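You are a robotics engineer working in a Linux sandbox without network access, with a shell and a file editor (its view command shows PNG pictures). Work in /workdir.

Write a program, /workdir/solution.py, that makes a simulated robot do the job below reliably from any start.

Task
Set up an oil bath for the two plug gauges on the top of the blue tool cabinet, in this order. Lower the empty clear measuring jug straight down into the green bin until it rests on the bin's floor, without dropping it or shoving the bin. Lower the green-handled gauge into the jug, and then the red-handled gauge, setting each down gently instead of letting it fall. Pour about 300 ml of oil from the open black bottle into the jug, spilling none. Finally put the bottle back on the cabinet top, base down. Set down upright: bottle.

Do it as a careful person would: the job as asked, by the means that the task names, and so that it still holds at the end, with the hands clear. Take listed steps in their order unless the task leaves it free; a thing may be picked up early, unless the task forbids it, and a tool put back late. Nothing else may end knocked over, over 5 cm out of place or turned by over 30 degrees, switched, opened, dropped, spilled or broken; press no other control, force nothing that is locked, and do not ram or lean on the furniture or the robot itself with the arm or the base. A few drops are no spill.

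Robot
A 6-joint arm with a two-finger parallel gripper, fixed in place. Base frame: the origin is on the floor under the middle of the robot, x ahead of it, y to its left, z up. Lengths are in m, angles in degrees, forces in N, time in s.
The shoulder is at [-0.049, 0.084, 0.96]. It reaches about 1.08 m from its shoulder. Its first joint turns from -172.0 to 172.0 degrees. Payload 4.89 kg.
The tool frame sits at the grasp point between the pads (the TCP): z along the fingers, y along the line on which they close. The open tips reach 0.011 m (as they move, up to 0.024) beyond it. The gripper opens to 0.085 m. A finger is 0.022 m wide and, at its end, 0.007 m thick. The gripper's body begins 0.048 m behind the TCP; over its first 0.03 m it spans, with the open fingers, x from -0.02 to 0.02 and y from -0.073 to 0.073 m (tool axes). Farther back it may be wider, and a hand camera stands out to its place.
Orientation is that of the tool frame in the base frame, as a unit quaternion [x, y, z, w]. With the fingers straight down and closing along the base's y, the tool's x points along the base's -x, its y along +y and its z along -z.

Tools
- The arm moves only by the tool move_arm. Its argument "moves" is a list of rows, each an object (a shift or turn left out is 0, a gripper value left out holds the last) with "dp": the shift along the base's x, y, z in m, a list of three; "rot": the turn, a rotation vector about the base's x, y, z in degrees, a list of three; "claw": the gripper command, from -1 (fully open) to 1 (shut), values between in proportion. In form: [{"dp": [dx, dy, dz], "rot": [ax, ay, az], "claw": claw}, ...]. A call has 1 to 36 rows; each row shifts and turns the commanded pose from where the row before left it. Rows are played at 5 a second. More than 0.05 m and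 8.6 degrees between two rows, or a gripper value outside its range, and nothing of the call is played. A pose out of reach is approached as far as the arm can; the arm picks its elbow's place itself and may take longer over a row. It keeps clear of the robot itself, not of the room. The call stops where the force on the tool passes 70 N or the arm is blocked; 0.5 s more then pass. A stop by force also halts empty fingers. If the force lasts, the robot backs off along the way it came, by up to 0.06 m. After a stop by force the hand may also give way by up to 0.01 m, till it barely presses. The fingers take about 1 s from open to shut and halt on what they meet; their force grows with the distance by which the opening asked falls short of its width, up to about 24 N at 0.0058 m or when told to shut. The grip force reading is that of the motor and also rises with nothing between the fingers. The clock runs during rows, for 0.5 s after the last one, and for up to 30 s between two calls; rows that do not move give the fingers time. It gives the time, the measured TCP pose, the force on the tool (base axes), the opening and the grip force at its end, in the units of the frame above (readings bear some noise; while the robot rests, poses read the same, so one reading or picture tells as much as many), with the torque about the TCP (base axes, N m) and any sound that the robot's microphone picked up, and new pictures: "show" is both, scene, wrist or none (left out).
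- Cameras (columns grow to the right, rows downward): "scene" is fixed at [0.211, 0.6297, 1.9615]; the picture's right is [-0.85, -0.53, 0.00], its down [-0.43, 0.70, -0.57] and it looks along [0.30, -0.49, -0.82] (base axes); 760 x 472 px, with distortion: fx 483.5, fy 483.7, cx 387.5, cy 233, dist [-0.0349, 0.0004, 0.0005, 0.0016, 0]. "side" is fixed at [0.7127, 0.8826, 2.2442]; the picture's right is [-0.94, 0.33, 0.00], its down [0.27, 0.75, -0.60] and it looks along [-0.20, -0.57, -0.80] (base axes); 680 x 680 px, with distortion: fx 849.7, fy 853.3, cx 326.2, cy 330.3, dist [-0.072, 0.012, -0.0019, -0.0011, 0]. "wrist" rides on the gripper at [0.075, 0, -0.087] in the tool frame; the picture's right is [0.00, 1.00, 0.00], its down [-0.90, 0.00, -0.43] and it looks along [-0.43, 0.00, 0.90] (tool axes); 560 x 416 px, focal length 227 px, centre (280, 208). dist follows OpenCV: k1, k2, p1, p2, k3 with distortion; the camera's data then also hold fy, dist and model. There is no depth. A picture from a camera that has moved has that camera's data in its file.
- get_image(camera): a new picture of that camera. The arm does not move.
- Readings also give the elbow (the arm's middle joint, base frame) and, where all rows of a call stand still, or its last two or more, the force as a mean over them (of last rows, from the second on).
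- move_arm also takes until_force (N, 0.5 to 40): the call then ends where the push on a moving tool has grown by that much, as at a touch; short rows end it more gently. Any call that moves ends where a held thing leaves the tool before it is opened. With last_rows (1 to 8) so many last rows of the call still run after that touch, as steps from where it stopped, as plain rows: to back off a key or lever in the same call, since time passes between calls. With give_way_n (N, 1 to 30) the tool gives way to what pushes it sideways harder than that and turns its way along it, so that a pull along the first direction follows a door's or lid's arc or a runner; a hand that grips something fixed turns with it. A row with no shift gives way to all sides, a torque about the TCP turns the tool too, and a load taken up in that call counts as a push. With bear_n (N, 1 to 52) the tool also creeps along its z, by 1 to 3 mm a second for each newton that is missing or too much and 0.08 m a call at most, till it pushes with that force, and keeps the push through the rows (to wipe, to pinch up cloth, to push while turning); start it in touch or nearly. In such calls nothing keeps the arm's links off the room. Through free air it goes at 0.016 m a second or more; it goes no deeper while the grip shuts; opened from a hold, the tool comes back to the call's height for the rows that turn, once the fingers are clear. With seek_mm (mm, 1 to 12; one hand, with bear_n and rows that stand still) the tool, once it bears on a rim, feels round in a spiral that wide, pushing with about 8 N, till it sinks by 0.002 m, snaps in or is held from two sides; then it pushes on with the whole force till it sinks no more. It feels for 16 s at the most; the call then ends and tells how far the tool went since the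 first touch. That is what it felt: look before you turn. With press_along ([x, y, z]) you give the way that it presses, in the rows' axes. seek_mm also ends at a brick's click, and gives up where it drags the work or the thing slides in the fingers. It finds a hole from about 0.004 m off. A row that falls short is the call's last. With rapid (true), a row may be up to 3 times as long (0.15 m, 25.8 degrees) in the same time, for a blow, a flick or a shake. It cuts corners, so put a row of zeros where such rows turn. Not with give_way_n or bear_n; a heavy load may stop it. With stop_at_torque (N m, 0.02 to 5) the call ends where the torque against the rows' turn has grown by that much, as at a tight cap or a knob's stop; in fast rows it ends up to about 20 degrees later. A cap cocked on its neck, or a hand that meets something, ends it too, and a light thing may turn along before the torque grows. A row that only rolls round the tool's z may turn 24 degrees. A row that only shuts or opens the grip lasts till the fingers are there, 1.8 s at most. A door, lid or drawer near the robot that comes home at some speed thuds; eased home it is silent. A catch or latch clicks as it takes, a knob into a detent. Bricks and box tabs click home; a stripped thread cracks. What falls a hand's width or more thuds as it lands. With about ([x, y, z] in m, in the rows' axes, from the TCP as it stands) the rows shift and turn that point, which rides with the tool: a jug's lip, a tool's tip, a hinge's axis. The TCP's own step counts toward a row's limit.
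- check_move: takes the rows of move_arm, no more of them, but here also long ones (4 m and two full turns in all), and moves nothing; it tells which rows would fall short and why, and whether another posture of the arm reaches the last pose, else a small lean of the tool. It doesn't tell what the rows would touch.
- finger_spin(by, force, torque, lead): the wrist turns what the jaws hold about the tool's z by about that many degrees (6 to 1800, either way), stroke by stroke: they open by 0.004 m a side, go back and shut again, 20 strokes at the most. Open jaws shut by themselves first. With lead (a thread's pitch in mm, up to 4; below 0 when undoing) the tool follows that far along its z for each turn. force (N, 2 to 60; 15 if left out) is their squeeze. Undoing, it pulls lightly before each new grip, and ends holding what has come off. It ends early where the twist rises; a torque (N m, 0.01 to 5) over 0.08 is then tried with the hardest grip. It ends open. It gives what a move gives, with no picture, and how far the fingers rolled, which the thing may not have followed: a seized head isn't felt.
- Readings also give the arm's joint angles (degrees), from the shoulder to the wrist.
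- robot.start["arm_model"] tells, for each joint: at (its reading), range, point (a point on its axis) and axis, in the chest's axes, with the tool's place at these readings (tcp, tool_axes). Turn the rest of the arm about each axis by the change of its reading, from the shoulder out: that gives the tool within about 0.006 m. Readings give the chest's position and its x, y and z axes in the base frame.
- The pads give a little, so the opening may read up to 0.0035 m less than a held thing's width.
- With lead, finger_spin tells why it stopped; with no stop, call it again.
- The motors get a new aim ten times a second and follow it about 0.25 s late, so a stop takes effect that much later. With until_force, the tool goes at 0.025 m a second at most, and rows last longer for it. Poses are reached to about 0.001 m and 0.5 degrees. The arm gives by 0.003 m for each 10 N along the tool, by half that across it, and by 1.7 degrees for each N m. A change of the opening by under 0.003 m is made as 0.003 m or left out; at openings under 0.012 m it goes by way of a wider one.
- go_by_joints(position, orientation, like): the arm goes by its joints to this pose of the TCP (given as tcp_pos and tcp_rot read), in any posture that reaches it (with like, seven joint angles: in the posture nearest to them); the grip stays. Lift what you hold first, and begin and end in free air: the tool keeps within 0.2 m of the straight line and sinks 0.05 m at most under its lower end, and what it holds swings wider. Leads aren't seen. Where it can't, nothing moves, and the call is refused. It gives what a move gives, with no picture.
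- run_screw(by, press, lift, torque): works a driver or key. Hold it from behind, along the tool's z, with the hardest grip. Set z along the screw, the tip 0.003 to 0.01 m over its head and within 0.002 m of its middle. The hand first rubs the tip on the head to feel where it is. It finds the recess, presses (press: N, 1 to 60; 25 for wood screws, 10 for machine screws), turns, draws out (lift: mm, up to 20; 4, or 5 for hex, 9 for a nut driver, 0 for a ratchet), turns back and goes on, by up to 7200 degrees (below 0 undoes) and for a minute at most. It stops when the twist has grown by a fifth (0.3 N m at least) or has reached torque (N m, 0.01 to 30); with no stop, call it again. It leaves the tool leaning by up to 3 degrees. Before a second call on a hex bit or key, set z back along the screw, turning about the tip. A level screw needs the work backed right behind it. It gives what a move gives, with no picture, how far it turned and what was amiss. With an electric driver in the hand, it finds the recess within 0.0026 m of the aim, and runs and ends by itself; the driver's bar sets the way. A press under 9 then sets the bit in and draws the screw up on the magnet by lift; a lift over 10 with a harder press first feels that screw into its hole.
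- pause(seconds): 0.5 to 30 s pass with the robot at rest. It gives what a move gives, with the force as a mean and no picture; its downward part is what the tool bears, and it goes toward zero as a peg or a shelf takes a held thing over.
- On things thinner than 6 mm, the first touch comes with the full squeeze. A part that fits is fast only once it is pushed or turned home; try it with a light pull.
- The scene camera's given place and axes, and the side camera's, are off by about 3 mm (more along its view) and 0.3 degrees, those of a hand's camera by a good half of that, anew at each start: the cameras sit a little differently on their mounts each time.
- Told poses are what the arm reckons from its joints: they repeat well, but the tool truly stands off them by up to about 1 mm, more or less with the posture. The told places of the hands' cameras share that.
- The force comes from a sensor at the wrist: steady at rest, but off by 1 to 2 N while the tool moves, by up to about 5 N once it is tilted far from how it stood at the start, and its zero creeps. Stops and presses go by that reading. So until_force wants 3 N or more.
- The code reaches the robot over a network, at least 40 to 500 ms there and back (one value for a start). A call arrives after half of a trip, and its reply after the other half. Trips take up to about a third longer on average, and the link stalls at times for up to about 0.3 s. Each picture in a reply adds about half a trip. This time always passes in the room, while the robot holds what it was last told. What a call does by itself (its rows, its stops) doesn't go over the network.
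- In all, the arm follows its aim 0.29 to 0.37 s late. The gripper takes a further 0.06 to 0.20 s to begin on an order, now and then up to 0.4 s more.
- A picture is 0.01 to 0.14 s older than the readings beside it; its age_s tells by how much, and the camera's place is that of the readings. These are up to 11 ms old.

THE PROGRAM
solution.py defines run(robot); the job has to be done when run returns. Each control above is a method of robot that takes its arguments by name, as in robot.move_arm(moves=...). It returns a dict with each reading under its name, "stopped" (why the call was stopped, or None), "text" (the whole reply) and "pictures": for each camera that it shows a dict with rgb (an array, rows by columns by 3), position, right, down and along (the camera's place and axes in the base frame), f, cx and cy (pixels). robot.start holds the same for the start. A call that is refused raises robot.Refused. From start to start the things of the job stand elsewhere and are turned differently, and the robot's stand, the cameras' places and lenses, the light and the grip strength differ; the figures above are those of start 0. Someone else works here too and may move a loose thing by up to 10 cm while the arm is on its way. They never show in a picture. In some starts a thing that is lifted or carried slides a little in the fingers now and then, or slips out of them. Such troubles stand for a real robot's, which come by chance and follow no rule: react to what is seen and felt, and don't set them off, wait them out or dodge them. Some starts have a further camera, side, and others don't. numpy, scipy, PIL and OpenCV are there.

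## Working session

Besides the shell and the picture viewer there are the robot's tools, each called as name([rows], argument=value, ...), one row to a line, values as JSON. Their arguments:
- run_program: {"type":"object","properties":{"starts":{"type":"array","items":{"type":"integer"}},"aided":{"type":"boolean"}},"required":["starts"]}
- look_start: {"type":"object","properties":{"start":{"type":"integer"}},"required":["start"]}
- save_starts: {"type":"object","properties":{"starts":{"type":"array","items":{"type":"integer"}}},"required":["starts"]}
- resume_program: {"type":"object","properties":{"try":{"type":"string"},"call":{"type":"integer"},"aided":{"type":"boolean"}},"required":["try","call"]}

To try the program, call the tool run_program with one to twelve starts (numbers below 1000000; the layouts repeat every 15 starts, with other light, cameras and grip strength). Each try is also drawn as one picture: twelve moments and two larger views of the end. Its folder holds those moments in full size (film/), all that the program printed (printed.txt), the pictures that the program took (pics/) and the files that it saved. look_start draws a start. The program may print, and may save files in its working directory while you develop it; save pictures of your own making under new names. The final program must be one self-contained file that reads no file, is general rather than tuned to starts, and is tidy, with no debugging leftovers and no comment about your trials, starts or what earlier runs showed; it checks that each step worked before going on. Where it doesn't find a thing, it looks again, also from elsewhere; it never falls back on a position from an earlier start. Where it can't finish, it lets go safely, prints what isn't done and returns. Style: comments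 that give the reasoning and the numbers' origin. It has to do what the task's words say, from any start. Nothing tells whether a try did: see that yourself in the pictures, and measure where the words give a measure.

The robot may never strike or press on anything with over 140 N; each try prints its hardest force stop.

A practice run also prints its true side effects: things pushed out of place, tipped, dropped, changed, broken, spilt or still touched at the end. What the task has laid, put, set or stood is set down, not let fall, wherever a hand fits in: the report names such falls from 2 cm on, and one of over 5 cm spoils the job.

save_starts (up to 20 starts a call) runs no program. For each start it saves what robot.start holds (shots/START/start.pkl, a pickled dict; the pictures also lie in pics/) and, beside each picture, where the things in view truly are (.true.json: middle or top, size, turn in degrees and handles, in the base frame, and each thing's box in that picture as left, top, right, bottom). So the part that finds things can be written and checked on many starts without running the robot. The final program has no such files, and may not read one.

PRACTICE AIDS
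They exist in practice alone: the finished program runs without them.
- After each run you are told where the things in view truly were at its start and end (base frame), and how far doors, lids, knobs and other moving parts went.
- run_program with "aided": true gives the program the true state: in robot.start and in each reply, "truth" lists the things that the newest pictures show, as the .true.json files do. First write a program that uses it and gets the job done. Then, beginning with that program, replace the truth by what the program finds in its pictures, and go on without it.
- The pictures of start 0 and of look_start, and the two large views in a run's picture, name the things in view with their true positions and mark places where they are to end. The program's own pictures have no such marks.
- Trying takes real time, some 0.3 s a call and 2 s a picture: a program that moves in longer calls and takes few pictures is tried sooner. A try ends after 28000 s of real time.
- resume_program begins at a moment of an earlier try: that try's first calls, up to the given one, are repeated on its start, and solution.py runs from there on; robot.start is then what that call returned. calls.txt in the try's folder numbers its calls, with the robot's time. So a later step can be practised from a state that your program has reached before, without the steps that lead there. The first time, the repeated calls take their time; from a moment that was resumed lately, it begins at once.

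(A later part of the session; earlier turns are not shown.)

```bash
cd /workdir && sed -n 1,420p src/20_vision.py
```

```text
# ---------------------------------------------------------------- pictures

class View:
    """One picture with its camera.  `blocking` are convex bodies that hide what lies behind."""

    def __init__(self, picture, blocking=()):
        self.eye = np.array(picture['position'], float)
        self.axes = np.array([picture[k] for k in ('right', 'down', 'along')], float)
        self.f = np.array([picture['f'], picture.get('fy', picture['f'])], np.float32)
        self.centre = np.array([picture['cx'], picture['cy']], np.float32) - 0.5
        self.dist = [float(k) for k in picture.get('dist', ())]
        rgb = picture['rgb'].astype(np.float32)
        # Walls, floor and mat are grey, so the median pixel's tint is the colour cast.
        tints = ((rgb + 5) / (rgb.mean(2, keepdims=True) + 5))[::4, ::4].reshape(-1, 3)
        r, g, b = cv2.split(rgb / np.median(tints, 0))
        colours = {'green': g - np.maximum(r, b), 'red': r - 2 * np.maximum(g, b) + np.minimum(g, b),
                   'blue': b - r, 'yellow': np.minimum(r, g) - b}
        self.maps = {name: np.maximum(values, 0) for name, values in colours.items()}
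        # The logarithm makes dark-on-dark edges count; the offset keeps the grain down.
        self.maps['light'] = np.log((r + g + b) / 3 + 15)
        self.maps['peak'] = np.log(np.maximum(np.maximum(r, g), b) + 15)
        self.blurred = {}
        self.open = np.ones(r.shape, np.float32)
        for body in blocking:
            self.hide(body)

    def hide(self, body):
        body = body[(body - self.eye) @ self.axes[2] > 0.01]
        if len(body) > 2:
            hull = cv2.convexHull(self.project(body).clip(-3000, 3000).astype(np.int32))
            cv2.fillConvexPoly(self.open, hull, 0)

    def project(self, points):
        c = (points - self.eye).astype(np.float32) @ self.axes.T.astype(np.float32)
        xy = c[..., :2] / np.maximum(c[..., 2:], 0.005)
        if self.dist:
            k1, k2, p1, p2, k3 = self.dist
            xy = xy.clip(-1.3, 1.3)  # the lens polynomial folds back far outside the picture
            x, y = xy[..., 0], xy[..., 1]
            rr = x * x + y * y
            gain = 1 + rr * (k1 + rr * (k2 + rr * k3))
            xy = np.stack([x * gain + 2 * p1 * x * y + p2 * (rr + 2 * x * x),
                           y * gain + 2 * p2 * x * y + p1 * (rr + 2 * y * y)], -1)
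        return xy * self.f + self.centre

    def pixels_per_m(self, point):
        return float(self.f[0]) / max((point - self.eye) @ self.axes[2], 0.05)

    def sample(self, name, blur, pixels):
        if (name, blur) not in self.blurred:
            self.blurred[name, blur] = cv2.GaussianBlur(self.maps[name], (0, 0), blur)
        return cv2.remap(self.blurred[name, blur], pixels, None, cv2.INTER_LINEAR,
                         borderMode=cv2.BORDER_REPLICATE)

    def shows(self, pixels):
        return cv2.remap(self.open, pixels, None, cv2.INTER_NEAREST)


def trace(view, corners, count, closed=True):
    """Evenly spread points on a line through corners, and its normals in the picture.

    The normals point outward where the line runs anticlockwise as the camera sees it.
    """
    if closed:
        corners = np.vstack([corners, corners[:1]])
    steps = np.diff(view.project(corners), axis=0)
    lengths = np.hypot(*steps.T) + 1e-6
    ends = np.cumsum(lengths)
    at = (np.arange(count) + 0.5) / count * ends[-1]
    i = np.searchsorted(ends, at)
    part = ((ends[i] - at) / lengths[i])[:, None]
    normals = steps[i, ::-1] / lengths[i, None] * (-1, 1)
    return corners[i] * part + corners[i + 1] * (1 - part), normals.astype(np.float32)


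def loop(view, points):
    """Like trace, for a closed line whose points are given."""
    pixels = view.project(points)
    steps = np.roll(pixels, -1, 0) - np.roll(pixels, 1, 0)
    return points, steps[:, ::-1] * np.float32((-1, 1)) / (np.hypot(*steps.T)[:, None] + 1e-6)


def silhouette(view, body, count):
    order = cv2.convexHull(view.project(body), clockwise=True, returnPoints=False)[:, 0]
    return trace(view, body[order], count)


# A model gives a thing's lines in a view as (points, normals, map, kind, contrast), where kind
# is "inside" (the map is higher within), "ridge" (a thin bright line) or "black".  contrast is the
# step in that map that counts as half a match.

def cabinet_lines(view, pose):
    a, b = MAT
    corners = [(a, b, 0.005), (a, -b, 0.005), (-a, -b, 0.005), (-a, b, 0.005)]
    return [(*trace(view, place(pose, corners), 160), 'blue', 'inside', 15)]


def bin_lines(view, pose):
    a, b, h = BIN
    # The walls lean out by 4 mm.  The front one is cut down to 0.075 between two posts.
    body = [(x * (a - d), y * (b - d), z) for x in (1, -1) for y in (1, -1)
            for z, d in ((0.0, 0.004), (h, 0.0))]
    notch = [(a, y * (b - 0.012), z) for y, z in ((-1, h), (-1, 0.075), (1, 0.075), (1, h))]
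    points, normals = silhouette(view, place(pose, body), 120)
    p = local_to(pose, points)
    gap = (p[:, 0] > a - 0.001) & (abs(p[:, 1]) < b - 0.012) & (p[:, 2] > h - 0.001)
    lines = [(points[~gap], normals[~gap], 'green', 'inside', 15)]
    if gap.any():
        cut, across = trace(view, place(pose, notch), int(gap.sum()), closed=False)
        outward = np.sign(across[len(across) // 2] @ normals[gap][0])
        lines.append((cut, across * outward, 'green', 'inside', 15))
    rim = [(x * (a - 0.0015), y * (b - 0.0015), h) for x, y in ((1, 1), (-1, 1), (-1, -1), (1, -1))]
    return lines + [(*trace(view, place(pose, rim), 60, closed=False), 'light', 'ridge', 0.06)]


def jug_rim():
    """The rim is round but for the spout, which rises out of it over 45 degrees either side."""
    t = np.arange(0.0, 360.0, 3.0)
    spout = np.interp(abs(t - 180), (0, 5, 10, 20, 30, 45), (1, 0.9, 0.68, 0.3, 0.09, 0))
    return unit(t) * (JUG_R + (SPOUT_R - JUG_R) * spout)[:, None] + JUG_H * UP


JUG_RIM, JUG_FOOT = jug_rim(), ring(JUG_FOOT_R, JUG_FOOT_R, 0.003, 48)
JUG_HANDLE = np.array([(0.062, -0.0105, 0.13), (0.096, -0.0105, 0.125),
                       (0.096, 0.0105, 0.125), (0.062, 0.0105, 0.13)])


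def jug_lines(view, pose):
    rim, foot = loop(view, place(pose, JUG_RIM)), loop(view, place(pose, JUG_FOOT))
    # The floor is a bright disc only where it is seen through the mouth; elsewhere, a thin line.
    eye = local_to(pose, view.eye)
    at_rim = JUG_FOOT + (eye - JUG_FOOT) * JUG_H / eye[2]
    bare = np.hypot(*at_rim.T[:2]) < JUG_R - 0.003
    # The spout tells the yaw, so its 60 degrees of the rim count three times.
    spout = [(rim[0][50:71], rim[1][50:71], 'light', 'ridge', 0.06)] * 2
    return [(*rim, 'light', 'ridge', 0.06), *spout,
            (foot[0][bare], foot[1][bare], 'light', 'inside', 0.1),
            (foot[0][~bare], foot[1][~bare], 'light', 'ridge', 0.06),
            (*trace(view, place(pose, JUG_HANDLE), 24, closed=False), 'light', 'inside', 0.1)]


BOTTLE_RINGS = [ring(a, b, z, 32, power) for z, a, b, power in BOTTLE]
# The bottle has a waist at the shoulder and at the neck; these three pieces are each convex.
BOTTLE_PIECES = [np.vstack(rings) for rings in (BOTTLE_RINGS[:5], BOTTLE_RINGS[4:8], BOTTLE_RINGS[7:])]


def bottle_lines(view, pose):
    pieces = [place(pose, piece) for piece in BOTTLE_PIECES]
    hulls = [cv2.convexHull(view.project(piece)) for piece in pieces]
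    lines = []
    for i, count in enumerate((90, 40, 30)):
        points, normals = silhouette(view, pieces[i], count)
        # The dark mouth shows against the body; other edges only where no piece lies behind.
        free = local_to(pose, points)[:, 2] > BOTTLE_H - 0.001
        for j, pixel in enumerate((view.project(points) + 2 * normals).tolist()):
            free[j] |= all(cv2.pointPolygonTest(hull, pixel, False) < 0 for hull in hulls)
        lines.append((points[free], normals[free], 'peak', 'black', 0.12))
    return lines


GAUGE_HANDLE = np.vstack([ring(r, r, z, 12) for r, z in
                          ((GAUGE_R, PLUG_H), (GAUGE_R, GAUGE_H - 0.003), (GAUGE_R - 0.003, GAUGE_H))])
PLUG_TOP = ring(PLUG_R, PLUG_R, PLUG_H)


def gauge_model(colour):
    """The coloured handle on its bright steel plug."""
    def lines(view, pose):
        return [(*silhouette(view, place(pose, GAUGE_HANDLE), 48), colour, 'inside', 20),
                (*loop(view, place(pose, PLUG_TOP)), 'light', 'inside', 0.3)]
    return lines


STAMP_KNOB = np.vstack([ring(0.015 * np.cos(t), 0.015 * np.cos(t), 0.063 + 0.015 * np.sin(t), 10)
                        for t in np.linspace(-1.3, 1.3, 6)])


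def stamp_lines(view, pose):
    """The wooden knob of the rubber stamp, the only tall piece of the clutter."""
    return [(*silhouette(view, place(pose, STAMP_KNOB), 24), 'yellow', 'inside', 12)]


def finger_lines(view, pose):
    """The light edges of the two open fingers, in the tool's frame."""
    return [(*silhouette(view, place(pose, [(0.011, side * y, z) for y in (0.0441, 0.0492)
                                            for z in (-0.0271, 0.007)]), 40), 'light', 'inside', 0.2)
            for side in (1, -1)]


def oil_model(height):
    """The far edge of an oil surface at this height, which shows through the jug's mouth."""
    def lines(view, pose):
        radius = JUG_FLOOR_R + height * JUG_SLOPE
        points, normals = loop(view, place(pose, ring(radius, radius, height, 96)))
        far = abs(wrap(bearing(points - origin(pose)) - bearing(origin(pose) - view.eye))) < 60
        return [(points[far], normals[far], 'yellow', 'inside', 15)]
    return lines


def match(model, views, pose, shifts, step):
    """How well the views show the model at pose + each of shifts: (summed match, points seen).

    A point's match lies between -1 and 1.  `step`, the spacing of the shifts, sets how far from
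    a line the picture is sampled.
    """
    total, seen = np.zeros(len(shifts)), np.zeros(len(shifts))
    for view in views:
        step_px = step * view.pixels_per_m(place(pose, (0, 0, 0.1)))
        blur = max(0.7, round(0.6 * step_px) / 2)
        for points, normals, name, kind, contrast in model(view, pose):
            if not len(points):
                continue
            reach = normals * np.float32(max(1.7 if kind == 'ridge' else 1.3, 0.7 * step_px))
            pixels = view.project(points + shifts[:, None])
            inner, outer = (view.sample(name, blur, p) for p in (pixels - reach, pixels + reach))
            rise = inner - outer
            if kind != 'inside':
                crest = view.sample(name, blur, pixels) - (inner + outer) / 2
                if kind == 'ridge':
                    rise = np.maximum(crest - abs(rise) / 4, 0)
                else:
                    # Black and glossy: its edge may be darker or brighter than what lies behind,
                    # but it is even along its length, and within it is dark.
                    lengthways = reach[:, ::-1] * np.float32((1, -1))
                    uneven = view.sample(name, blur, pixels + lengthways) - view.sample(name, blur, pixels - lengthways)
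                    within = view.sample(name, blur, pixels - 2 * reach)
                    rise = (np.maximum(abs(rise), 2 * crest) - abs(uneven)) * ((4.9 - within) / 0.4).clip(0, 1)
            shown = view.shows(pixels)
            total += (shown * rise / (abs(rise) + contrast)).sum(1)
            seen += shown.sum(1)
    return total, seen


@dataclass(order=True)
class Fit:
    total: float
    seen: float
    pose: np.ndarray = field(compare=False)
    quality: float = field(compare=False, default=0.0)


def grid(step, count, directions):
    """Shifts on a square grid, count of them along each of the directions."""
    k = (np.arange(count) - (count - 1) / 2) * step
    return np.stack(np.meshgrid(*[k] * len(directions)), -1).reshape(-1, len(directions)) @ directions


def best_near(model, views, pose, angles, step, count, directions=LEVEL):
    """The best fit among some turns about the vertical and a grid of shifts."""
    shifts, fits = grid(step, count, directions), []
    for angle in angles:
        trial = turned(pose, UP, angle, origin(pose))
        total, seen = match(model, views, trial, shifts, step)
        i = int(total.argmax())
        fits.append(Fit(total[i], seen[i], shifted(trial, shifts[i])))
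    return max(fits)


def refine(model, views, pose, step, turn, directions=LEVEL):
    """Climb to the best fit with ever finer steps.  Its quality is the mean match."""
    while True:
        for _ in range(4):
            fit = best_near(model, views, pose, (0, -turn, turn) if turn else (0,), step, 5, directions)
            change, pose = abs(fit.pose - pose), fit.pose
            if change[:3, :3].max() < 1e-6 and change.max() < 1.5 * step:
                break
        if step < 0.0006:
            # What is mostly hidden must not pass on the strength of a few points.
            in_one_view = sum(len(line[0]) for line in model(views[0], pose))
            fit.quality = fit.total / max(fit.seen, 0.6 * in_one_view)
            return fit
        step, turn = step / 2, turn / 2


def fit_in_hand(model, view, tool, held):
    """Where a thing is now that was taken at `held`, and the quality of that fit.

    Between the pads it can only slide in their plane and turn about the line that joins them.  One
    view tells these apart poorly, so each 0.01 m of slide and each 10 degrees of turn have to buy
    a better match, by about as much as a change of background can feign.
    """
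    plane, angle, shift = tool[:3, [0, 2]].T, 0.0, np.zeros(3)
    for step, count, turns in ((0.003, 13, np.arange(-27, 28, 3)), (0.001, 5, np.arange(-2, 3))):
        shifts, fits = shift + grid(step, count, plane), []
        for turn in angle + turns:
            total, seen = match(model, [view], turned(held, tool[:3, 1], turn, origin(tool)), shifts, step)
            quality = total / np.maximum(seen, 20)
            score = quality - 6 * np.linalg.norm(shifts, axis=1) - 0.004 * abs(turn)
            fits.append((score.max(), turn, score.argmax(), quality[score.argmax()]))
        _, angle, i, quality = max(fits)
        shift = shifts[i]
    return shifted(turned(held, tool[:3, 1], angle, origin(tool)), shift), quality


CELL = 0.06


def search(kind, views, cells):
    """Best fit of an upright thing within the CELL-wide squares around the poses `cells`."""
    model, step = kind.model, kind.step
    rough = sorted((best_near(model, views, cell, kind.rough_yaws, step, int(np.ceil(CELL / step)))
                    for cell in cells), reverse=True)
    finer = sorted((best_near(model, views, fit.pose, kind.yaws, step / 2, 7) for fit in rough[:5]),
                   reverse=True)
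    fits = [refine(model, views, fit.pose, step / 2, kind.turn) for fit in finer[:2 if kind.turn else 4]]
    if kind.turn:
        # The spout, or the bin's low front, is a small part of the outline and only tells once
        # the rest fits: so all yaws are tried once more.
        again = best_near(model, views, max(fits).pose, np.arange(0, 360, 4), 0.001, 3)
        fits.append(refine(model, views, again.pose, 0.001, 2))
        flipped = refine(model, views, turned(fits[-1].pose, UP, 180, origin(again.pose)), step, 0)
        fits.append(refine(model, views, flipped.pose, 0.001, 2))
    # A good match in one view has to beat a poor one in three, as of the red cap for a red gauge.
    return max(fits, key=lambda fit: fit.total * abs(fit.quality))


def cells_near(pose, along, across):
    return [shifted(pose, pose[:3, :3] @ (x * CELL, y * CELL, 0))
            for x in range(-along, along + 1) for y in range(-across, across + 1)]


def find_cabinet(views):
    """The dark mat inside its blue lip, sought in a map of the room at the height of the mat."""
    step, count = 0.008, 301
    k = (np.arange(count) - count // 2) * step
    plane = np.stack([*np.meshgrid(k, k), np.full((count, count), TOP + 0.005)], -1)
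    blue, dark = np.zeros((2, count, count), np.float32)
    for view in views:
        pixels = view.project(plane)
        shown, light = view.shows(pixels), np.exp(view.sample('light', 1.0, pixels))
        is_blue = (view.sample('blue', 1.0, pixels) / light / 0.4).clip(0, 1)
        blue += shown * is_blue
        dark += shown * (1 - is_blue) * ((130 - light) / 40).clip(-1, 1)
    near = plane[count // 2 - 55:count // 2 + 56, count // 2 - 55:count // 2 + 56]
    found = []
    for yaw in range(0, 180, 3):
        edge = (abs(local_to(upright(TOP * UP, yaw), near))[..., :2] - MAT).max(-1)
        lip, border, mat = (edge > -0.004) & (edge < 0.016), (edge > -0.03) & (edge < -0.008), edge < 0
        score = (cv2.filter2D(blue, -1, lip / lip.sum() - border / border.sum())
                 + cv2.filter2D(dark, -1, mat / mat.sum()))
        row, column = np.unravel_index(score.argmax(), score.shape)
        found.append((score.max(), k[column], k[row], yaw))
    _, x, y, yaw = max(found)
    # The cabinet faces the robot: its x is made to point away from it, to the wall.
    yaw += 0 if unit(yaw) @ (x, y, 0) > 0 else 180
    return refine(cabinet_lines, views, upright((x, y, TOP), yaw), step, 1.5)


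def bare_mat(views, cabinet):
    """A test for level points: is the mat there seen to be free of flat clutter?"""
    step = 0.004
    xs, ys = np.arange(-MAT[0], MAT[0], step), np.arange(-MAT[1], MAT[1], step)
    plane = place(cabinet, np.stack(np.broadcast_arrays(xs[:, None], ys, 0.005), -1))
    clean = np.zeros(plane.shape[:2], bool)
    for view in views:
        pixels = view.project(plane)
        peak = view.sample('peak', 1.0, pixels)
        # The mat's mottling and the shadows are soft; clutter has sharp edges or colour.
        rough = abs(peak - cv2.blur(peak, (5, 5))) > 0.09
        coloured = peak - view.sample('light', 1.0, pixels) > 0.2
        busy = (rough | coloured | (view.shows(pixels) == 0)).astype(np.uint8)
        clean |= cv2.dilate(busy, np.ones((7, 7), np.uint8)) == 0

    def test(points):
        index = np.round((local_to(cabinet, points)[:, :2] + MAT) / step).astype(int)
        return (index >= 3).all() and (index < np.array(clean.shape) - 3).all() and clean[tuple(index.T)].all()
    return test


@dataclass
class Kind:
    """What is known of a thing beforehand."""
    model: object
    step: float        # spacing of the rough search, about the width of its finest line
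    rough_yaws: tuple
    yaws: tuple
    least: float       # the least quality that counts as found
    solids: list       # boxes with round corners: middle x, half length, half width, radius, height
    shell: np.ndarray = None   # points on its surface, to keep clear of things when it is carried

    @property
    def turn(self):
        return 4.0 if len(self.yaws) > 1 else 0.0


def gauge_kind(colour):
    shell = np.vstack([ring(PLUG_R, PLUG_R, z, 8) for z in (0, PLUG_H, 0.06)])
    solids = [(0, 0, 0, PLUG_R, PLUG_H), (0, 0, 0, 0.0105, GAUGE_H)]
    return Kind(gauge_model(colour), 0.006, (0,), (0,), 0.28, solids, shell)


JUG_SHELL = np.vstack([ring(r, r, z, 16) for r, z in ((0.025, 0), (JUG_FOOT_R, 0), (0.053, 0.07))]
                      + [JUG_RIM[::6], JUG_HANDLE, (HANDLE_R, 0, 0.04)])
BOTTLE_SHELL = np.vstack([ring(0.0585, 0.029, z, 12, 5) for z in np.arange(0, 0.14, 0.025)]
                         + [points[::4] for points in BOTTLE_RINGS[1:]])
KINDS = {
    'bin': Kind(bin_lines, 0.012, range(0, 180, 15), range(0, 360, 10), 0.38, [(0, *BIN[:2], 0, BIN[2])]),
    'jug': Kind(jug_lines, 0.004, (0, 180), range(0, 360, 10), 0.24,
                [(0, 0, 0, 0.06, JUG_H), ((HANDLE_R - SPOUT_R) / 2, 0.075, 0, 0.012, JUG_H)], JUG_SHELL),
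    'bottle': Kind(bottle_lines, 0.006, range(0, 180, 20), range(0, 180, 10), 0.35,
                   [(0, 0.049, 0.019, 0.01, 0.168), (0, 0.02, 0, 0.024, 0.19), (0, 0, 0, 0.018, 0.222)],
                   BOTTLE_SHELL),
    'green': gauge_kind('green'),
    'red': gauge_kind('red'),
    'stamp': Kind(stamp_lines, 0.008, (0,), (0,), 0.35, [(0, 0, 0, 0.035, 0.03), (0, 0, 0, 0.016, 0.078)]),
}
```

```bash
cd /workdir && cat src/30_arm.py
```

```text
# ---------------------------------------------------------------- the arm in the room

def tool_poses(aims):
    """Poses of the tool for aims (x, y, z, heading, pitch, roll).

    The fingers point to `heading`, `pitch` below level, and close along a line that is `roll` off
    level.  The camera is on top, so that at pitch 90 it is on the side that `heading` points to.
    """
    aims = np.asarray(aims, float)
    pitch, roll = np.radians(aims[..., 4:5]), np.radians(aims[..., 5:])
    ahead, up = unit(aims[..., 3]), UP * np.cos(roll) + unit(aims[..., 3] - 90) * np.sin(roll)
    x, z = ahead * np.sin(pitch) + up * np.cos(pitch), ahead * np.cos(pitch) - up * np.sin(pitch)
    poses = np.zeros(aims.shape[:-1] + (4, 4))
    poses[..., :3, :] = np.stack([x, np.cross(z, x), z, aims[..., :3]], -1)
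    poses[..., 3, 3] = 1
    return poses


def aim_of(pose):
    x, y, z = pose[:3, :3].T
    heading = bearing(y) + 90
    pitch, roll = np.arctan2(x @ unit(heading), z @ unit(heading)), -np.arcsin(y[2])
    return np.array([*origin(pose), heading, *np.degrees([pitch, roll])])


def raised(aim, height):
    return aim + (0, 0, height, 0, 0, 0)


def backed(aim, distance):
    """The aim drawn back along the fingers."""
    return aim - (*(distance * tool_poses(aim)[:3, 2]), 0, 0, 0)


def headed(aim, near):
    """The same aim, its heading counted within half a turn of `near`."""
    return np.r_[aim[:3], near + wrap(aim[3] - near), aim[4:]]


def along(aims, step=0.02, turn=5.0):
    """The path through aims, cut into short pieces."""
    path = [aims[0]]
    for a, b in zip(aims, aims[1:]):
        count = np.ceil(max(np.linalg.norm((b - a)[:3]) / step, np.linalg.norm((b - a)[3:]) / turn, 1))
        path.extend(np.linspace(a, b, int(count) + 1)[1:])


def rows_through(poses):
    return [{'dp': (origin(b) - origin(a)).tolist(),
             'rot': Rotation.from_matrix(b[:3, :3] @ a[:3, :3].T).as_rotvec(degrees=True).tolist()}
            for a, b in zip(poses, poses[1:])]


def hand_spheres(opening):
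    """The hand as spheres (x, y, z, r) in the tool's frame, after the maker's sizes."""
    h = opening / 2
    fingers = [(h + 0.005, 0.016 - 0.15 * opening, 0.012), (h + 0.008, -0.012, 0.014),
               (min(h + 0.02, 0.054), -0.036, 0.019), (0.05, -0.066, 0.022)]
    body = [(0, -0.075, 0.03), (0, -0.11, 0.042), (-0.035, -0.1, 0.026), (0.052, -0.112, 0.02),
            (0.081, -0.098, 0.022), (0, -0.15, 0.045), (0, -0.195, 0.05)]
    return np.array([(0, side * y, z, r) for y, z, r in fingers for side in (1, -1)]
                    + [(x, 0, z, r) for x, z, r in body])


def hand_bodies(opening):
    """Convex bodies round those parts of the hand that its own camera sees."""
    h, tip = opening / 2, 0.026 - 0.15 * opening
    pad = [(h - 0.001, tip), (h + 0.012, tip), (h - 0.001, -0.03), (h + 0.03, -0.03)]
    links = [(h, -0.02), (h + 0.035, -0.02), (0.0, -0.07), (0.075, -0.07)]
    bodies = [[(x, side * y, z) for x in (-half, half) for y, z in outline]
              for half, outline in ((0.013, pad), (0.021, links)) for side in (1, -1)]
    return bodies + [np.vstack([ring(0.022, 0.035, -0.046, 12, 5), ring(0.039, 0.039, -0.075, 12)])]


def distance_to(solid, points):
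    middle, length, width, radius, height = solid
    aside = np.hypot(np.maximum(abs(points[..., 0] - middle) - length, 0),
                     np.maximum(abs(points[..., 1]) - width, 0)) - radius
    return np.hypot(np.maximum(aside, 0), np.maximum(points[..., 2] - height, 0))


class Room:
    """Where the cabinet and the things on it were last seen."""

    CLUTTER = 0.024  # height of the ink pad, the bottle's cap and the cabinet's lip

    def __init__(self, cabinet):
        self.cabinet, self.things = cabinet, {}

    def distance(self, points, ignoring=()):
        p = local_to(self.cabinet, points)
        nearest = np.minimum(WALL - p[..., 0], np.hypot(np.maximum(p[..., 1] + SHELF, 0),
                                                        np.maximum(-p[..., 0] - 0.26, 0)))
        if 'mat' not in ignoring:
            nearest = np.minimum(nearest, distance_to((0, *MAT, 0.015, self.CLUTTER), p))
        for name, pose in self.things.items():
            if name not in ignoring:
                p = local_to(pose, points)
                for solid in KINDS[name].solids:
                    nearest = np.minimum(nearest, distance_to(solid, p))
        return nearest


class Linkage:
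    """The arm's joints in closed form, in the posture it starts in: elbow up, wrist down."""

    def __init__(self, start):
        model = start['arm_model']
        points, axes = np.array(model['point']), np.array(model['axis'])
        self.shoulder = points[0] + start['chest position']
        self.upper = np.linalg.norm(np.cross(points[3] - points[1], axes[1]))
        self.fore = np.linalg.norm(np.cross(points[4] - points[3], axes[1]))
        self.aside = (points[5] - points[0]) @ axes[1]
        self.wrist = abs((points[6] - points[5]) @ axes[5])
        self.hand = (np.array(model['tcp']) - points[5]) @ axes[6]
        self.limits = np.delete(model['range'], 2, 0)  # the third of the seven listed doesn't move
        # Sooner than at the stops, the upper arm meets the robot's body, the elbow is all but
        # straight, the hand folds back onto the forearm, and the wrist's axes fall in line.
        self.limits[[0, 2, 3], 0] = -95, 12, 0
        self.limits[4] = 12, 168

    def solve(self, poses):
        """For n poses: how far the joints are from their limits, and the links as spheres (n, k, 4)."""
        x, z = poses[:, :3, 0], poses[:, :3, 2]
        centre = origin(poses) - self.hand * z - self.shoulder
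        q1 = bearing(centre) - np.degrees(np.arcsin(
            (self.aside / np.hypot(centre[:, 0], centre[:, 1])).clip(0, 1)))
        ahead, left = unit(q1), unit(q1 + 90)
        fifth = np.cross(z, left)
        fifth /= np.linalg.norm(fifth, axis=1, keepdims=True) + 1e-9
        wrist = centre - self.wrist * fifth - self.aside * left
        span = np.linalg.norm(wrist, axis=1)

        def from_vertical(v):
            return np.degrees(np.arctan2((v * ahead).sum(1), v[:, 2]))

        def facing(side, a, b):
            return np.degrees(np.arccos(((a * a + b * b - side * side) / (2 * a * b)).clip(-1, 1)))

        q2 = from_vertical(wrist) - facing(self.fore, self.upper, span)
        q3 = 180 - facing(span, self.upper, self.fore)
        q4 = wrap(q2 + q3 - from_vertical(fifth)) + 90
        q5 = np.degrees(np.arccos((z * left).sum(1).clip(-1, 1)))
        q6 = np.degrees(np.arctan2((np.cross(x, fifth) * z).sum(1), -(x * fifth).sum(1)))
        joints = np.stack([q1, q2, q3, q4, q5, q6], 1)
        # Pointing across the forearm's end from the far side, the hand meets the wrist.
        cramped = np.maximum(np.interp(q4, (60, 100, 160), (168, 152, 142)) - q5, q4 - 190)
        slack = np.c_[joints - self.limits[:, 0], self.limits[:, 1] - joints, cramped].min(1)
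        elbow = self.upper * (ahead * np.sin(np.radians(q2))[:, None] + UP * np.cos(np.radians(q2))[:, None])
        offset = self.aside * left
        links = ([(0 * elbow, 0.08), (offset, 0.08)]
                 + [(offset + t * elbow, 0.06) for t in (0.2, 0.4, 0.6, 0.8, 1.0)]
                 + [(elbow + t * (wrist - elbow), 0.055 - 0.012 * t) for t in np.linspace(0, 0.8, 6)]
                 + [(wrist - 0.01 * left, 0.055), (wrist + offset / 2, 0.05), (wrist + offset, 0.058),
                    (centre - self.wrist * fifth / 2, 0.05), (centre, 0.058)])
        return slack, np.stack([np.c_[p + self.shoulder, np.full(len(p), r)] for p, r in links], 1)

    INNER_LINKS = 13  # so many of the spheres, from the shoulder out, can be met by the hand


    """Something went otherwise than planned; the step may be begun anew."""


@dataclass
class Load:
    name: str
    grip: np.ndarray   # the thing's pose in the tool's frame
    width: float       # the opening that it was taken with


DIP = 45  # from this pitch on the wrist is free at any heading


class Arm:
    """Moves the arm along paths that keep clear of the room, and knows what the hand holds."""

    OPEN = 0.085
    MARGIN = 0.03   # room wanted on the way; it covers the model's and the pictures' errors well
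    TIGHT = 0.004   # the least room allowed, next to the thing being worked on

    def __init__(self, robot):
        self.robot, self.reading = robot, robot.start
        self.linkage = Linkage(robot.start)
        self.room = self.load = None
        self.camera_error = np.zeros(3)

    @property
    def pose(self):
        pose = np.eye(4)
        pose[:3] = np.c_[Rotation.from_quat(self.reading['tcp_rot']).as_matrix(), self.reading['tcp_pos']]
        return pose

    @property
    def aim(self):
        return aim_of(self.pose)

    @property
    def opening(self):
        return self.reading['opening']

    def spheres(self, aims, opening, load):
        """The joints' slack, the links' spheres, and those of the hand with its load."""
        poses, hand = tool_poses(aims), hand_spheres(opening)
        if load:
            shell = place(load.grip, KINDS[load.name].shell)
            hand = np.vstack([hand, np.c_[shell, np.zeros(len(shell))]])
        centres = hand[:, :3] @ poses[:, :3, :3].transpose(0, 2, 1) + origin(poses)[:, None]
        radii = np.broadcast_to(hand[:, 3:], centres.shape[:2] + (1,))
        return *self.linkage.solve(poses), np.concatenate([centres, radii], -1)

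    def clearance(self, aims, opening, load=None, ignoring=()):
        """For each aim, the room left to things, to the arm itself and to the joints' limits."""
        slack, links, hand = self.spheres(np.array(aims), opening, load)
        both = np.concatenate([links, hand], 1)
        ignoring = (*ignoring, load.name) if load else ignoring
        room = (self.room.distance(both[..., :3], ignoring) - both[..., 3]).min(1)
        inner = links[:, None, :Linkage.INNER_LINKS]
        own = (np.linalg.norm(hand[:, :, None, :3] - inner[..., :3], axis=-1)
               - hand[:, :, None, 3] - inner[..., 3]).min((1, 2))
        return np.min([room, own, 0.002 * slack], 0)  # a degree counts as 2 mm

    def headroom(self, aims):
        """How far hand and load are above the tallest thing, wherever that has been moved to."""
        hand = self.spheres(np.array(aims), self.opening, self.load)[2]
        tallest = JUG_H if self.load and self.load.name == 'bottle' else BOTTLE_H
        return (hand[..., 2] - hand[..., 3]).min(1) - TOP - tallest

    def route(self, goal, then=()):
        """The cheapest of a few ways to the goal: straight, over the top, or by the middle."""
        start, ways = self.aim, []
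        end = headed(goal, start[3])
        other_way_round = end - (0, 0, 0, np.copysign(360, end[3] - start[3]), 0, 0)
        for end in (end, other_way_round):
            ways.append([start, end])
            for height in TOP + np.array([0.2, 0.3, 0.39]):
                up, down = (raised(aim, max(height - aim[2], 0)) for aim in (start, end))
                # A level hand is cramped at some headings; dipped, it gets past them.
                first, last = (np.r_[aim[:4], max(aim[4], DIP), aim[5]] for aim in (up, down))
                ways += [[start, up, down, end], [start, up, first, last, down, end]]
                for x, y in ((-0.04, 0.0), (-0.04, 0.2), (0.06, 0.1)):
                    hub = place(self.room.cabinet, (x, y, height - TOP))
                    ways += [[start, up, np.r_[hub, first[3:]], np.r_[hub, last[3:]], down, end],
                             [start, np.r_[hub, (first[3:] + last[3:]) / 2], end]]
        clear = []
        for way in ways:
            path = along(way)
            steps = np.diff(path, axis=0)
            cost = np.linalg.norm(steps * np.repeat((1, 0.002), 3), axis=1).sum()
            room = self.clearance(path, self.opening, self.load)
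            low = (self.MARGIN - self.headroom(path)).clip(0, 0.1)
            # Tight places cost extra, as does sweeping low over the mat.
            cost += 4 * (self.MARGIN - room).clip(0).sum() + 40 * low[1:] @ np.hypot(*steps.T[:2])
            # The way out of a tight place is straight up, or one that gets no tighter.
            leaving = (np.delete(abs(path - start), 2, 1).max(1) < 1e-6) | (np.diff(room, prepend=-1) > 0)
            if ((np.cumprod(leaving) > 0) | (room > self.TIGHT)).all():
                clear.append((cost, way))
        for _, way in sorted(clear, key=lambda entry: entry[0])[:15]:
            # The robot's own check knows its shape better than the spheres do.
            onward = [headed(aim, way[-1][3]) for aim in then]
            rows = rows_through(tool_poses(along(way + onward, 0.2, 30)))
            if len(rows) <= 36 and 'every row is in reach' in self.robot.check_move(moves=rows)['text']:
                return way
        return None

    def call(self, control, **arguments):
        self.reading = control(**arguments)
        # Fingers that shut further than the pads can give have lost what they held.
        if self.load and self.opening < max(self.load.width - 0.007, self.load.width / 2):
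            name, was = self.load.name, self.pose @ self.load.grip
            self.room.things[name], self.load = upright((*origin(was)[:2], TOP), yaw_of(was)), None
            raise Again(f'the {NAMES[name]} slipped out of the fingers')
        return self.reading

    def follow(self, aims, step=0.035, turn=7.0, **options):
        """Go through aims, step and turn a row.  True if the move was stopped on the way."""
        poses = list(tool_poses(along([headed(self.aim, aims[0][3]), *aims], step, turn)[1:]))
        while poses:
            part, poses = [self.pose, *poses[:36]], poses[36:]
            if self.call(self.robot.move_arm, moves=rows_through(part), **options)['stopped']:
                return True
        return False

    def move(self, *aims, **options):
        """A move through free air."""
        stopped = self.follow(aims, **options)
        if not stopped and np.linalg.norm(self.aim[:3] - aims[-1][:3]) > 0.005:
            stopped = self.follow(aims[-1:], **options)  # where its joints turn fast, the arm lags
        if stopped or np.linalg.norm(self.aim[:3] - aims[-1][:3]) > 0.01:
            raise Again(f"the arm didn't get to its aim ({self.reading['stopped'] or 'fell short'})")

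    def way_to(self, goal):
        way = self.route(goal)
        if way is None:
            raise Again('no clear way was found')
        return way

    def travel(self, goal):
        self.move(*self.way_to(goal))

    def feel_to(self, aim, step=0.005):
        """A slow move that ends at a touch, 4 N being the least that the sensor tells safely."""
        return self.follow([aim], step, 2.0, until_force=4)

    def set_opening(self, width):
        claw = float(np.clip(1 - 2 * width / self.OPEN, -1, 1))
        self.call(self.robot.move_arm, moves=[{'claw': claw}, {}])

    def calibrate_camera(self):
        """The hand's camera sits up to 4 mm off its told place; the open fingers show how."""
        view = View(self.robot.get_image(camera='wrist')['pictures']['wrist'])
        rough = best_near(finger_lines, [view], self.pose, (0,), 0.001, 13, np.eye(3))
        fit = refine(finger_lines, [view], rough.pose, 0.0005, 0, np.eye(3))
        LOG('camera', local_to(self.pose, origin(fit.pose)), fit.quality)
        if fit.quality > 0.4:
            self.camera_error = local_to(self.pose, origin(fit.pose))

    def wrist_view(self):
        picture = dict(self.robot.get_image(camera='wrist')['pictures']['wrist'])
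        picture['position'] = picture['position'] - self.pose[:3, :3] @ self.camera_error
        return View(picture, [place(self.pose, body) for body in hand_bodies(self.opening)])

    def scene_view(self):
        _, links, hand = self.spheres(self.aim[None], self.opening, self.load)
        view = View(self.robot.get_image(camera='scene')['pictures']['scene'])
        disc = ring(1, 1, 0, 12) @ view.axes
        for *centre, radius in np.vstack([links[0], hand[0]]):
            view.hide(centre + (radius + 0.02) * disc)
        return view


NAMES = {'bin': 'green bin', 'jug': 'measuring jug', 'bottle': 'oil bottle', 'stamp': 'rubber stamp',
         'green': 'green gauge', 'red': 'red gauge'}
```

```bash
cd /workdir && sed -n 1,320p src/40_job.py
```

```text
# ---------------------------------------------------------------- the job

@dataclass
class Hold:
    """A way to take a thing."""
    aim: tuple         # the tool's aim in the thing's frame
    opening: float     # the fingers' opening on the way in and out
    width: float       # the opening that they read when they hold it
    standoff: float    # from so far back along the fingers the way in is straight
    turns: tuple = (0,)  # turns about the vertical that leave the thing as it is

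    def on(self, pose):
        return aim_of(pose @ tool_poses(self.aim))


# The jug is pinched by its rim, where it hangs plumb and can't droop as it could by the handle:
# 35 degrees to the side of the handle, which keeps the outer finger inside the bin, with the pads
# leaning like the wall.
JUG_HOLDS = [Hold((*(0.0572 * unit(azimuth) + 0.14 * UP), azimuth + 90 * side, pitch, 4.5 * side), 0.03, 0.0035, 0.06)
             for pitch in (90, 80, 100) for azimuth in (35, -35) for side in (1, -1)]
# A gauge is taken by its very top, with the hand leaning: in the jug the fingers' wide links
# then pass the rim near its middle although the gauge stands off it.
GAUGE_HOLDS = [Hold((0, 0, GAUGE_H + 0.003, 0, pitch, 0), 0.04, 0.019, 0.055, tuple(range(0, 360, 15)))
               for pitch in (110, 102)]
# For pouring, the bottle is taken across its thickness, as near to the middle of its weight as
# the palm lets; pitch 20 keeps the wrist over the clutter.
BODY_HOLDS = [Hold((-0.023, 0, 0.1, 0, 20, 0), 0.085, 0.057, 0.06, (0, 180))]
NECK_HOLDS = [Hold((0, 0, BOTTLE_H + 0.004, 0, 90, 0), 0.06, 0.033, 0.05, (0, 180))]

GAUGE_OFFSET = 0.023   # from the jug's axis: 8 mm between the two plugs, 7 mm to the wall
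WANTED_ML = 300
EMPTY_TILT = 120       # by then the bottle's shoulder has drained
GAUGES_ML = 63         # what the two gauges displace
SENSOR = 0.142         # from the force sensor to the TCP, as the readings' errors show
N_PER_ML = 0.935e-3 * 9.81  # calibrated against the jug's marks


class Meter:
    """Adds up the oil poured from the fall of the held weight.

    The sensor's error changes with each move but is steady at rest, so only changes within a rest
    are counted.  The flow jumps at each tilt and then dies away; that curve, fitted to the
    readings, gives what ran between the tilt and the first of them.
    """

    DECAY = 3.0  # the time in which the flow of this thick oil falls to 1/e

    def __init__(self):
        self.poured = self.flow = self.time = self.tilted_at = self.before = 0.0
        self.rest = []

    def tilted(self, reading):
        # A move's reading comes 0.5 s after its last row, which the arm follows 0.3 s late.
        self.tilted_at = reading['time_s'] - 0.4
        self.poured += self.flow * self.DECAY * (1 - np.exp((self.time - self.tilted_at) / self.DECAY))
        self.before, self.flow, self.rest = self.poured, 0.0, []

    def read(self, reading):
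        self.time = reading['time_s'] - 0.5  # the middle of the second that the mean covers
        self.rest.append((np.exp((self.tilted_at - self.time) / self.DECAY),
                          reading['mean force'][2] / N_PER_ML))
        if len(self.rest) < 3:
            return
        left, ml = np.array(self.rest).T
        # The readings scatter by 2 ml, which must not add up while nothing flows yet.
        if self.before or ml[-1] - ml[0] > 7:
            early, late = (max(-np.polyfit(left[part], ml[part], 1)[0], 0)
                           for part in (slice(3), slice(-3, None)))
            self.poured = self.before + early * (1 - left[0]) + ml[-1] - ml[0]
            self.flow = late * left[-1] / self.DECAY

    @property
    def promised(self):
        """What will have run out by the time that the bottle can be tilted back."""
        return self.poured + 1.1 * self.flow


class Job:

    def __init__(self, robot):
        self.arm = Arm(robot)
        self.room = self.things = self.is_bare = None
        self.taken = None   # the hold in use and where its thing stood
        self.misses = 0     # failed set-downs of the thing now held
        self.poured = self.tilt = 0.0  # the oil in the jug, and the tilt that the last of it took

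    # ------------------------------------------------------------ finding things

    def find_the_cabinet(self):
        arm = self.arm
        views = [arm.scene_view()]
        for swing in (0, -60, 0, 60):
            fit = find_cabinet(views)
            if fit.quality > 0.25:
                self.room = arm.room = Room(fit.pose)
                self.things = self.room.things
                return
            arm.move(np.r_[arm.linkage.shoulder + 0.4 * unit(swing) + 0.4 * UP, swing + 180, 105, 0])
            views = [arm.scene_view(), arm.wrist_view()]
        raise Trouble('the blue tool cabinet was not found')

    def views_of_the_mat(self, back):
        views, cabinet = [], self.room.cabinet
        for y in (0.18, 0.0, -0.16):
            self.arm.travel(np.r_[place(cabinet, (-back, y, 0.39)), yaw_of(cabinet) + 180, 98, 0])
            views.append(self.view_past_load())
        return views

    def search_the_mat(self, names):
        """Look the whole top over, from further back too if need be.  Gives the names not found."""
        for back in (0.14, 0.2):
            views = self.views_of_the_mat(back)
            self.room.cabinet = refine(cabinet_lines, views, self.room.cabinet, 0.008, 1.5).pose
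            for name in names:
                fit = search(KINDS[name], views, cells_near(self.room.cabinet, 3, 5))
                if fit.quality >= KINDS[name].least:
                    self.things[name] = fit.pose
                    names = [other for other in names if other != name]
            if not names:
                break
        self.map_the_mat(views)
        return names

    def map_the_mat(self, views):
        """Note where the mat is bare, so that a thing could be stood there."""
        for view in views:
            for name, pose in self.things.items():
                for middle, length, width, radius, height in KINDS[name].solids:
                    view.hide(place(pose, np.vstack([ring(length + radius, width + radius, z, 12, 4)
                                                     for z in (0, height)]) + (middle, 0, 0)))
        self.is_bare = bare_mat(views, self.room.cabinet)

    def survey(self):
        self.arm.set_opening(Arm.OPEN)
        self.arm.calibrate_camera()
        self.find_the_cabinet()
        missing = [NAMES[name] for name in self.search_the_mat(list(KINDS)) if name != 'stamp']
        if missing:
            raise Trouble('not found: ' + ', '.join(missing))

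    def sight(self, name, views, turn=2.0):
        """The thing's pose in these views, sought up to 0.15 m around its last one, or None."""
        kind, last = KINDS[name], self.things[name]
        same = refine(kind.model, views, last, 0.003, min(turn, kind.turn))
        other = search(kind, views, cells_near(last, 2, 2))
        LOG('sight', name, same, other, last)
        # Most often it hasn't moved: another place has to fit clearly better, and at the old
        # one a fainter match will do.
        elsewhere = apart(other.pose, same.pose) > 0.01
        if (turn or elsewhere) and other.total > (1.15 if elsewhere else 1.05) * same.total:
            same = other
        least = kind.least * (0.6 if apart(same.pose, last) < 0.008 else 1)
        return same.pose if same.quality >= least else None

    def view_from_above(self, name, side, nearest=0.3):
        """Bring the camera about 0.3 m from the thing, to one side of it or the other."""
        arm, load = self.arm, self.arm.load
        pitch, roll = (DIP, 0) if self.holds_bottle() else arm.aim[4:] if load else (98, 0)
        # Where the thing is to be in the picture: above the fingers, and beside a held bottle.
        gaze = np.array((-0.6, 0.85 * side, 1) if self.holds_bottle() else (-0.22, 0.15 * side, 1))
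        headings = list(yaw_of(self.room.cabinet) + 180 + np.array((0, 30, -30, 60, -60, 90, -90, 120, -120)))
        if load:
            headings.sort(key=lambda heading: abs(wrap(heading - arm.aim[3])))
        for distance in np.arange(nearest, 0.6, 0.04):
            eye = (0.075, 0, -0.087) + distance * gaze / np.linalg.norm(gaze)
            for heading in headings:
                aim = np.array([0, 0, 0, heading, pitch, roll])
                aim[:3] = place(self.things[name], (0, 0, 0.09)) - place(tool_poses(aim), eye)
                roomy = min(arm.headroom([aim]), arm.clearance([aim], arm.opening, load)) > 0.02
                way = roomy and arm.route(aim)
                if way:
                    arm.move(*way)
                    return [self.view_past_load()]
        return []

    def view_past_load(self):
        view, load = self.arm.wrist_view(), self.arm.load
        if load:
            self.see_grip(view)
            if load.name == 'bottle':
                for piece in BOTTLE_PIECES:
                    view.hide(place(self.arm.pose @ load.grip, piece * (1.05, 1.1, 1)))
        return view

    def find(self, name, *neighbours):
        """Find a thing anew from above; a second view settles it if it isn't where it was."""
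        views = []
        for side in (1, -1):
            views += self.view_from_above(name, side)
            pose = self.sight(name, views) if views else None
            if pose is not None:
                moved, self.things[name] = apart(pose, self.things[name]) > 0.012, pose
                if not moved or side < 0:
                    break
        else:
            # The bottle can't be carried with the camera looking down.
            if self.holds_bottle() or self.search_the_mat([name]):
                raise Again(f'the {NAMES[name]} was not found')
        for neighbour in neighbours:
            pose = self.sight(neighbour, views) if views else None
            if pose is not None:
                self.things[neighbour] = pose
        return views

    def holds_bottle(self):
        return bool(self.arm.load) and self.arm.load.name == 'bottle'

    def confirm(self, name, view, strict=True):
        """Refine a thing's pose from close by, or break off if it is no longer there.

        A look that isn't strict is taken in passing, and may well not show the thing.
        """
        # Only the bottle shows its yaw better from close by than from above.
        pose, last = self.sight(name, [view], turn=2.0 if name == 'bottle' else 0.0), self.things[name]
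        moved = pose is not None and (apart(pose, last) > 0.015 or abs(wrap(yaw_of(pose) - yaw_of(last))) > 8)
        if moved:
            self.things[name] = pose
        elif strict and pose is not None:
            # Seen end-on, the bottle's distance is up to 8 mm out: the look from above counts too.
            self.things[name] = shifted(pose, (origin(last) - origin(pose)) / 2 * (name == 'bottle'))
        if moved or (strict and pose is None):
            raise Again(f'the {NAMES[name]} is not where it was')

    def check_tall_things(self, but):
        """Before going down among them, see that the bottle and the bin stand where they did."""
        view = self.arm.scene_view()
        for name in ('bottle', 'bin'):
            if name != but:
                pose = self.sight(name, [view])
                # The scene camera's own error comes to 0.02 m on the mat.
                if pose is not None and apart(pose, self.things[name]) > 0.025:
                    aim, last = self.arm.aim, self.things[name]
                    self.find(name)
                    if apart(self.things[name], last) > 0.012:
                        raise Again(f'the {NAMES[name]} has been moved')
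                    self.arm.travel(aim)

    def see_grip(self, view):
        """Measure how the held thing sits in the fingers, as it may have slid or turned."""
        tool, load = self.arm.pose, self.arm.load
        held = tool @ np.linalg.inv(tool_poses(self.taken[0].aim))
        pose, quality = fit_in_hand(KINDS[load.name].model, view, tool, held)
        LOG('grip', load.name, pose, quality, held)
        if quality > 0.2:
            load.grip = np.linalg.inv(tool) @ pose

    # ------------------------------------------------------------ taking and setting down

    def room_for(self, hold, pose, name, inside=()):
        """The hand's clearance on its way in to a thing that stands at pose, and out with it."""
        at = hold.on(pose)
        before = backed(at, hold.standoff)
        way = along([raised(before, 0.04), before, at, raised(at, 0.18 if inside else 0.04)])
        return self.arm.clearance(way, hold.opening, None, (name, *inside)).min()

    def choose(self, name, holds, later=None):
        """The roomiest way to take a thing, as (room, hold, the thing's pose turned to suit it)."""
        pose, ways = self.things[name], []
        inside = ('bin', 'jug') if origin(pose)[2] > TOP + FLOOR / 2 else ()
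        for rank, hold in enumerate(holds):
            room_later = later(hold) if later else np.inf
            for turn in hold.turns:
                spun = turned(pose, UP, turn, origin(pose))
                room = min(self.room_for(hold, spun, name, inside), room_later)
                twist = abs(wrap(hold.on(spun)[3] - yaw_of(self.room.cabinet) - 180))
                ways.append((min(room, 0.02) - 0.002 * rank - 0.00002 * twist, room, hold, spun))
        return max(ways, key=lambda way: way[0])[1:]

    def approach(self, name, goal):
        """Among the things the hand goes by feel and looks every 0.1 m, as they may be moved."""
        arm = self.arm
        path = along(arm.way_to(goal), 0.035, 7.0)
        low = max(len(path) - np.cumprod(arm.headroom(path)[::-1] < 0).sum(), 1)
        arm.move(*path[:low])
        for i in range(low, len(path), 3):
            self.confirm(name, arm.wrist_view(), strict=False)
            # The hand may still be turning, which by itself shifts the force reading by up to 5 N.
            if arm.follow(path[i:i + 3], 0.005, 2.0, until_force=7):
                arm.move(path[i - 1], step=0.01)
                raise Again(f'the hand met something on its way to the {NAMES[name]}')

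    def pick_up(self, name, holds, later=None):
        arm = self.arm
        room, hold, self.things[name] = self.choose(name, holds, later)
        if room < Arm.TIGHT:
            raise Again(f'the hand has no room at the {NAMES[name]}')
        arm.set_opening(hold.opening)
        self.approach(name, backed(hold.on(self.things[name]), hold.standoff))
        self.confirm(name, arm.wrist_view())
        pose = self.things[name]
        at, before = hold.on(pose), backed(hold.on(pose), hold.standoff)
        if not (arm.feel_to(before) or arm.feel_to(at)):
            arm.set_opening(0)
        if abs(arm.opening - hold.width) > min(0.005, hold.width / 2):
            arm.set_opening(hold.opening)
            arm.move(before, step=0.01)
            raise Again(f'the fingers missed the {NAMES[name]}')
        arm.load = Load(name, np.linalg.inv(tool_poses(hold.aim)), arm.opening)
        self.taken = hold, pose
        arm.move(raised(at, 0.04), step=0.01)
        self.see_grip(arm.wrist_view())

    def aim_to_put(self, pose):
        """The aim that brings the held thing to pose; it undoes a turn in the fingers."""
        return aim_of(pose @ np.linalg.inv(self.arm.load.grip))

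    def set_down(self, spots, height, into=None, release=None):
        """Lower the held thing from `height` until it is felt to rest, and let go.

        It goes to the first of spots that the arm can get to.  They are poses in the frame of the
        thing that it goes into, if any.
        """
        arm, name, hold = self.arm, self.arm.load.name, self.taken[0]

        def target():
            return self.things[into] @ spot if into else spot

        for spot in spots:
            aim = self.aim_to_put(target())
```

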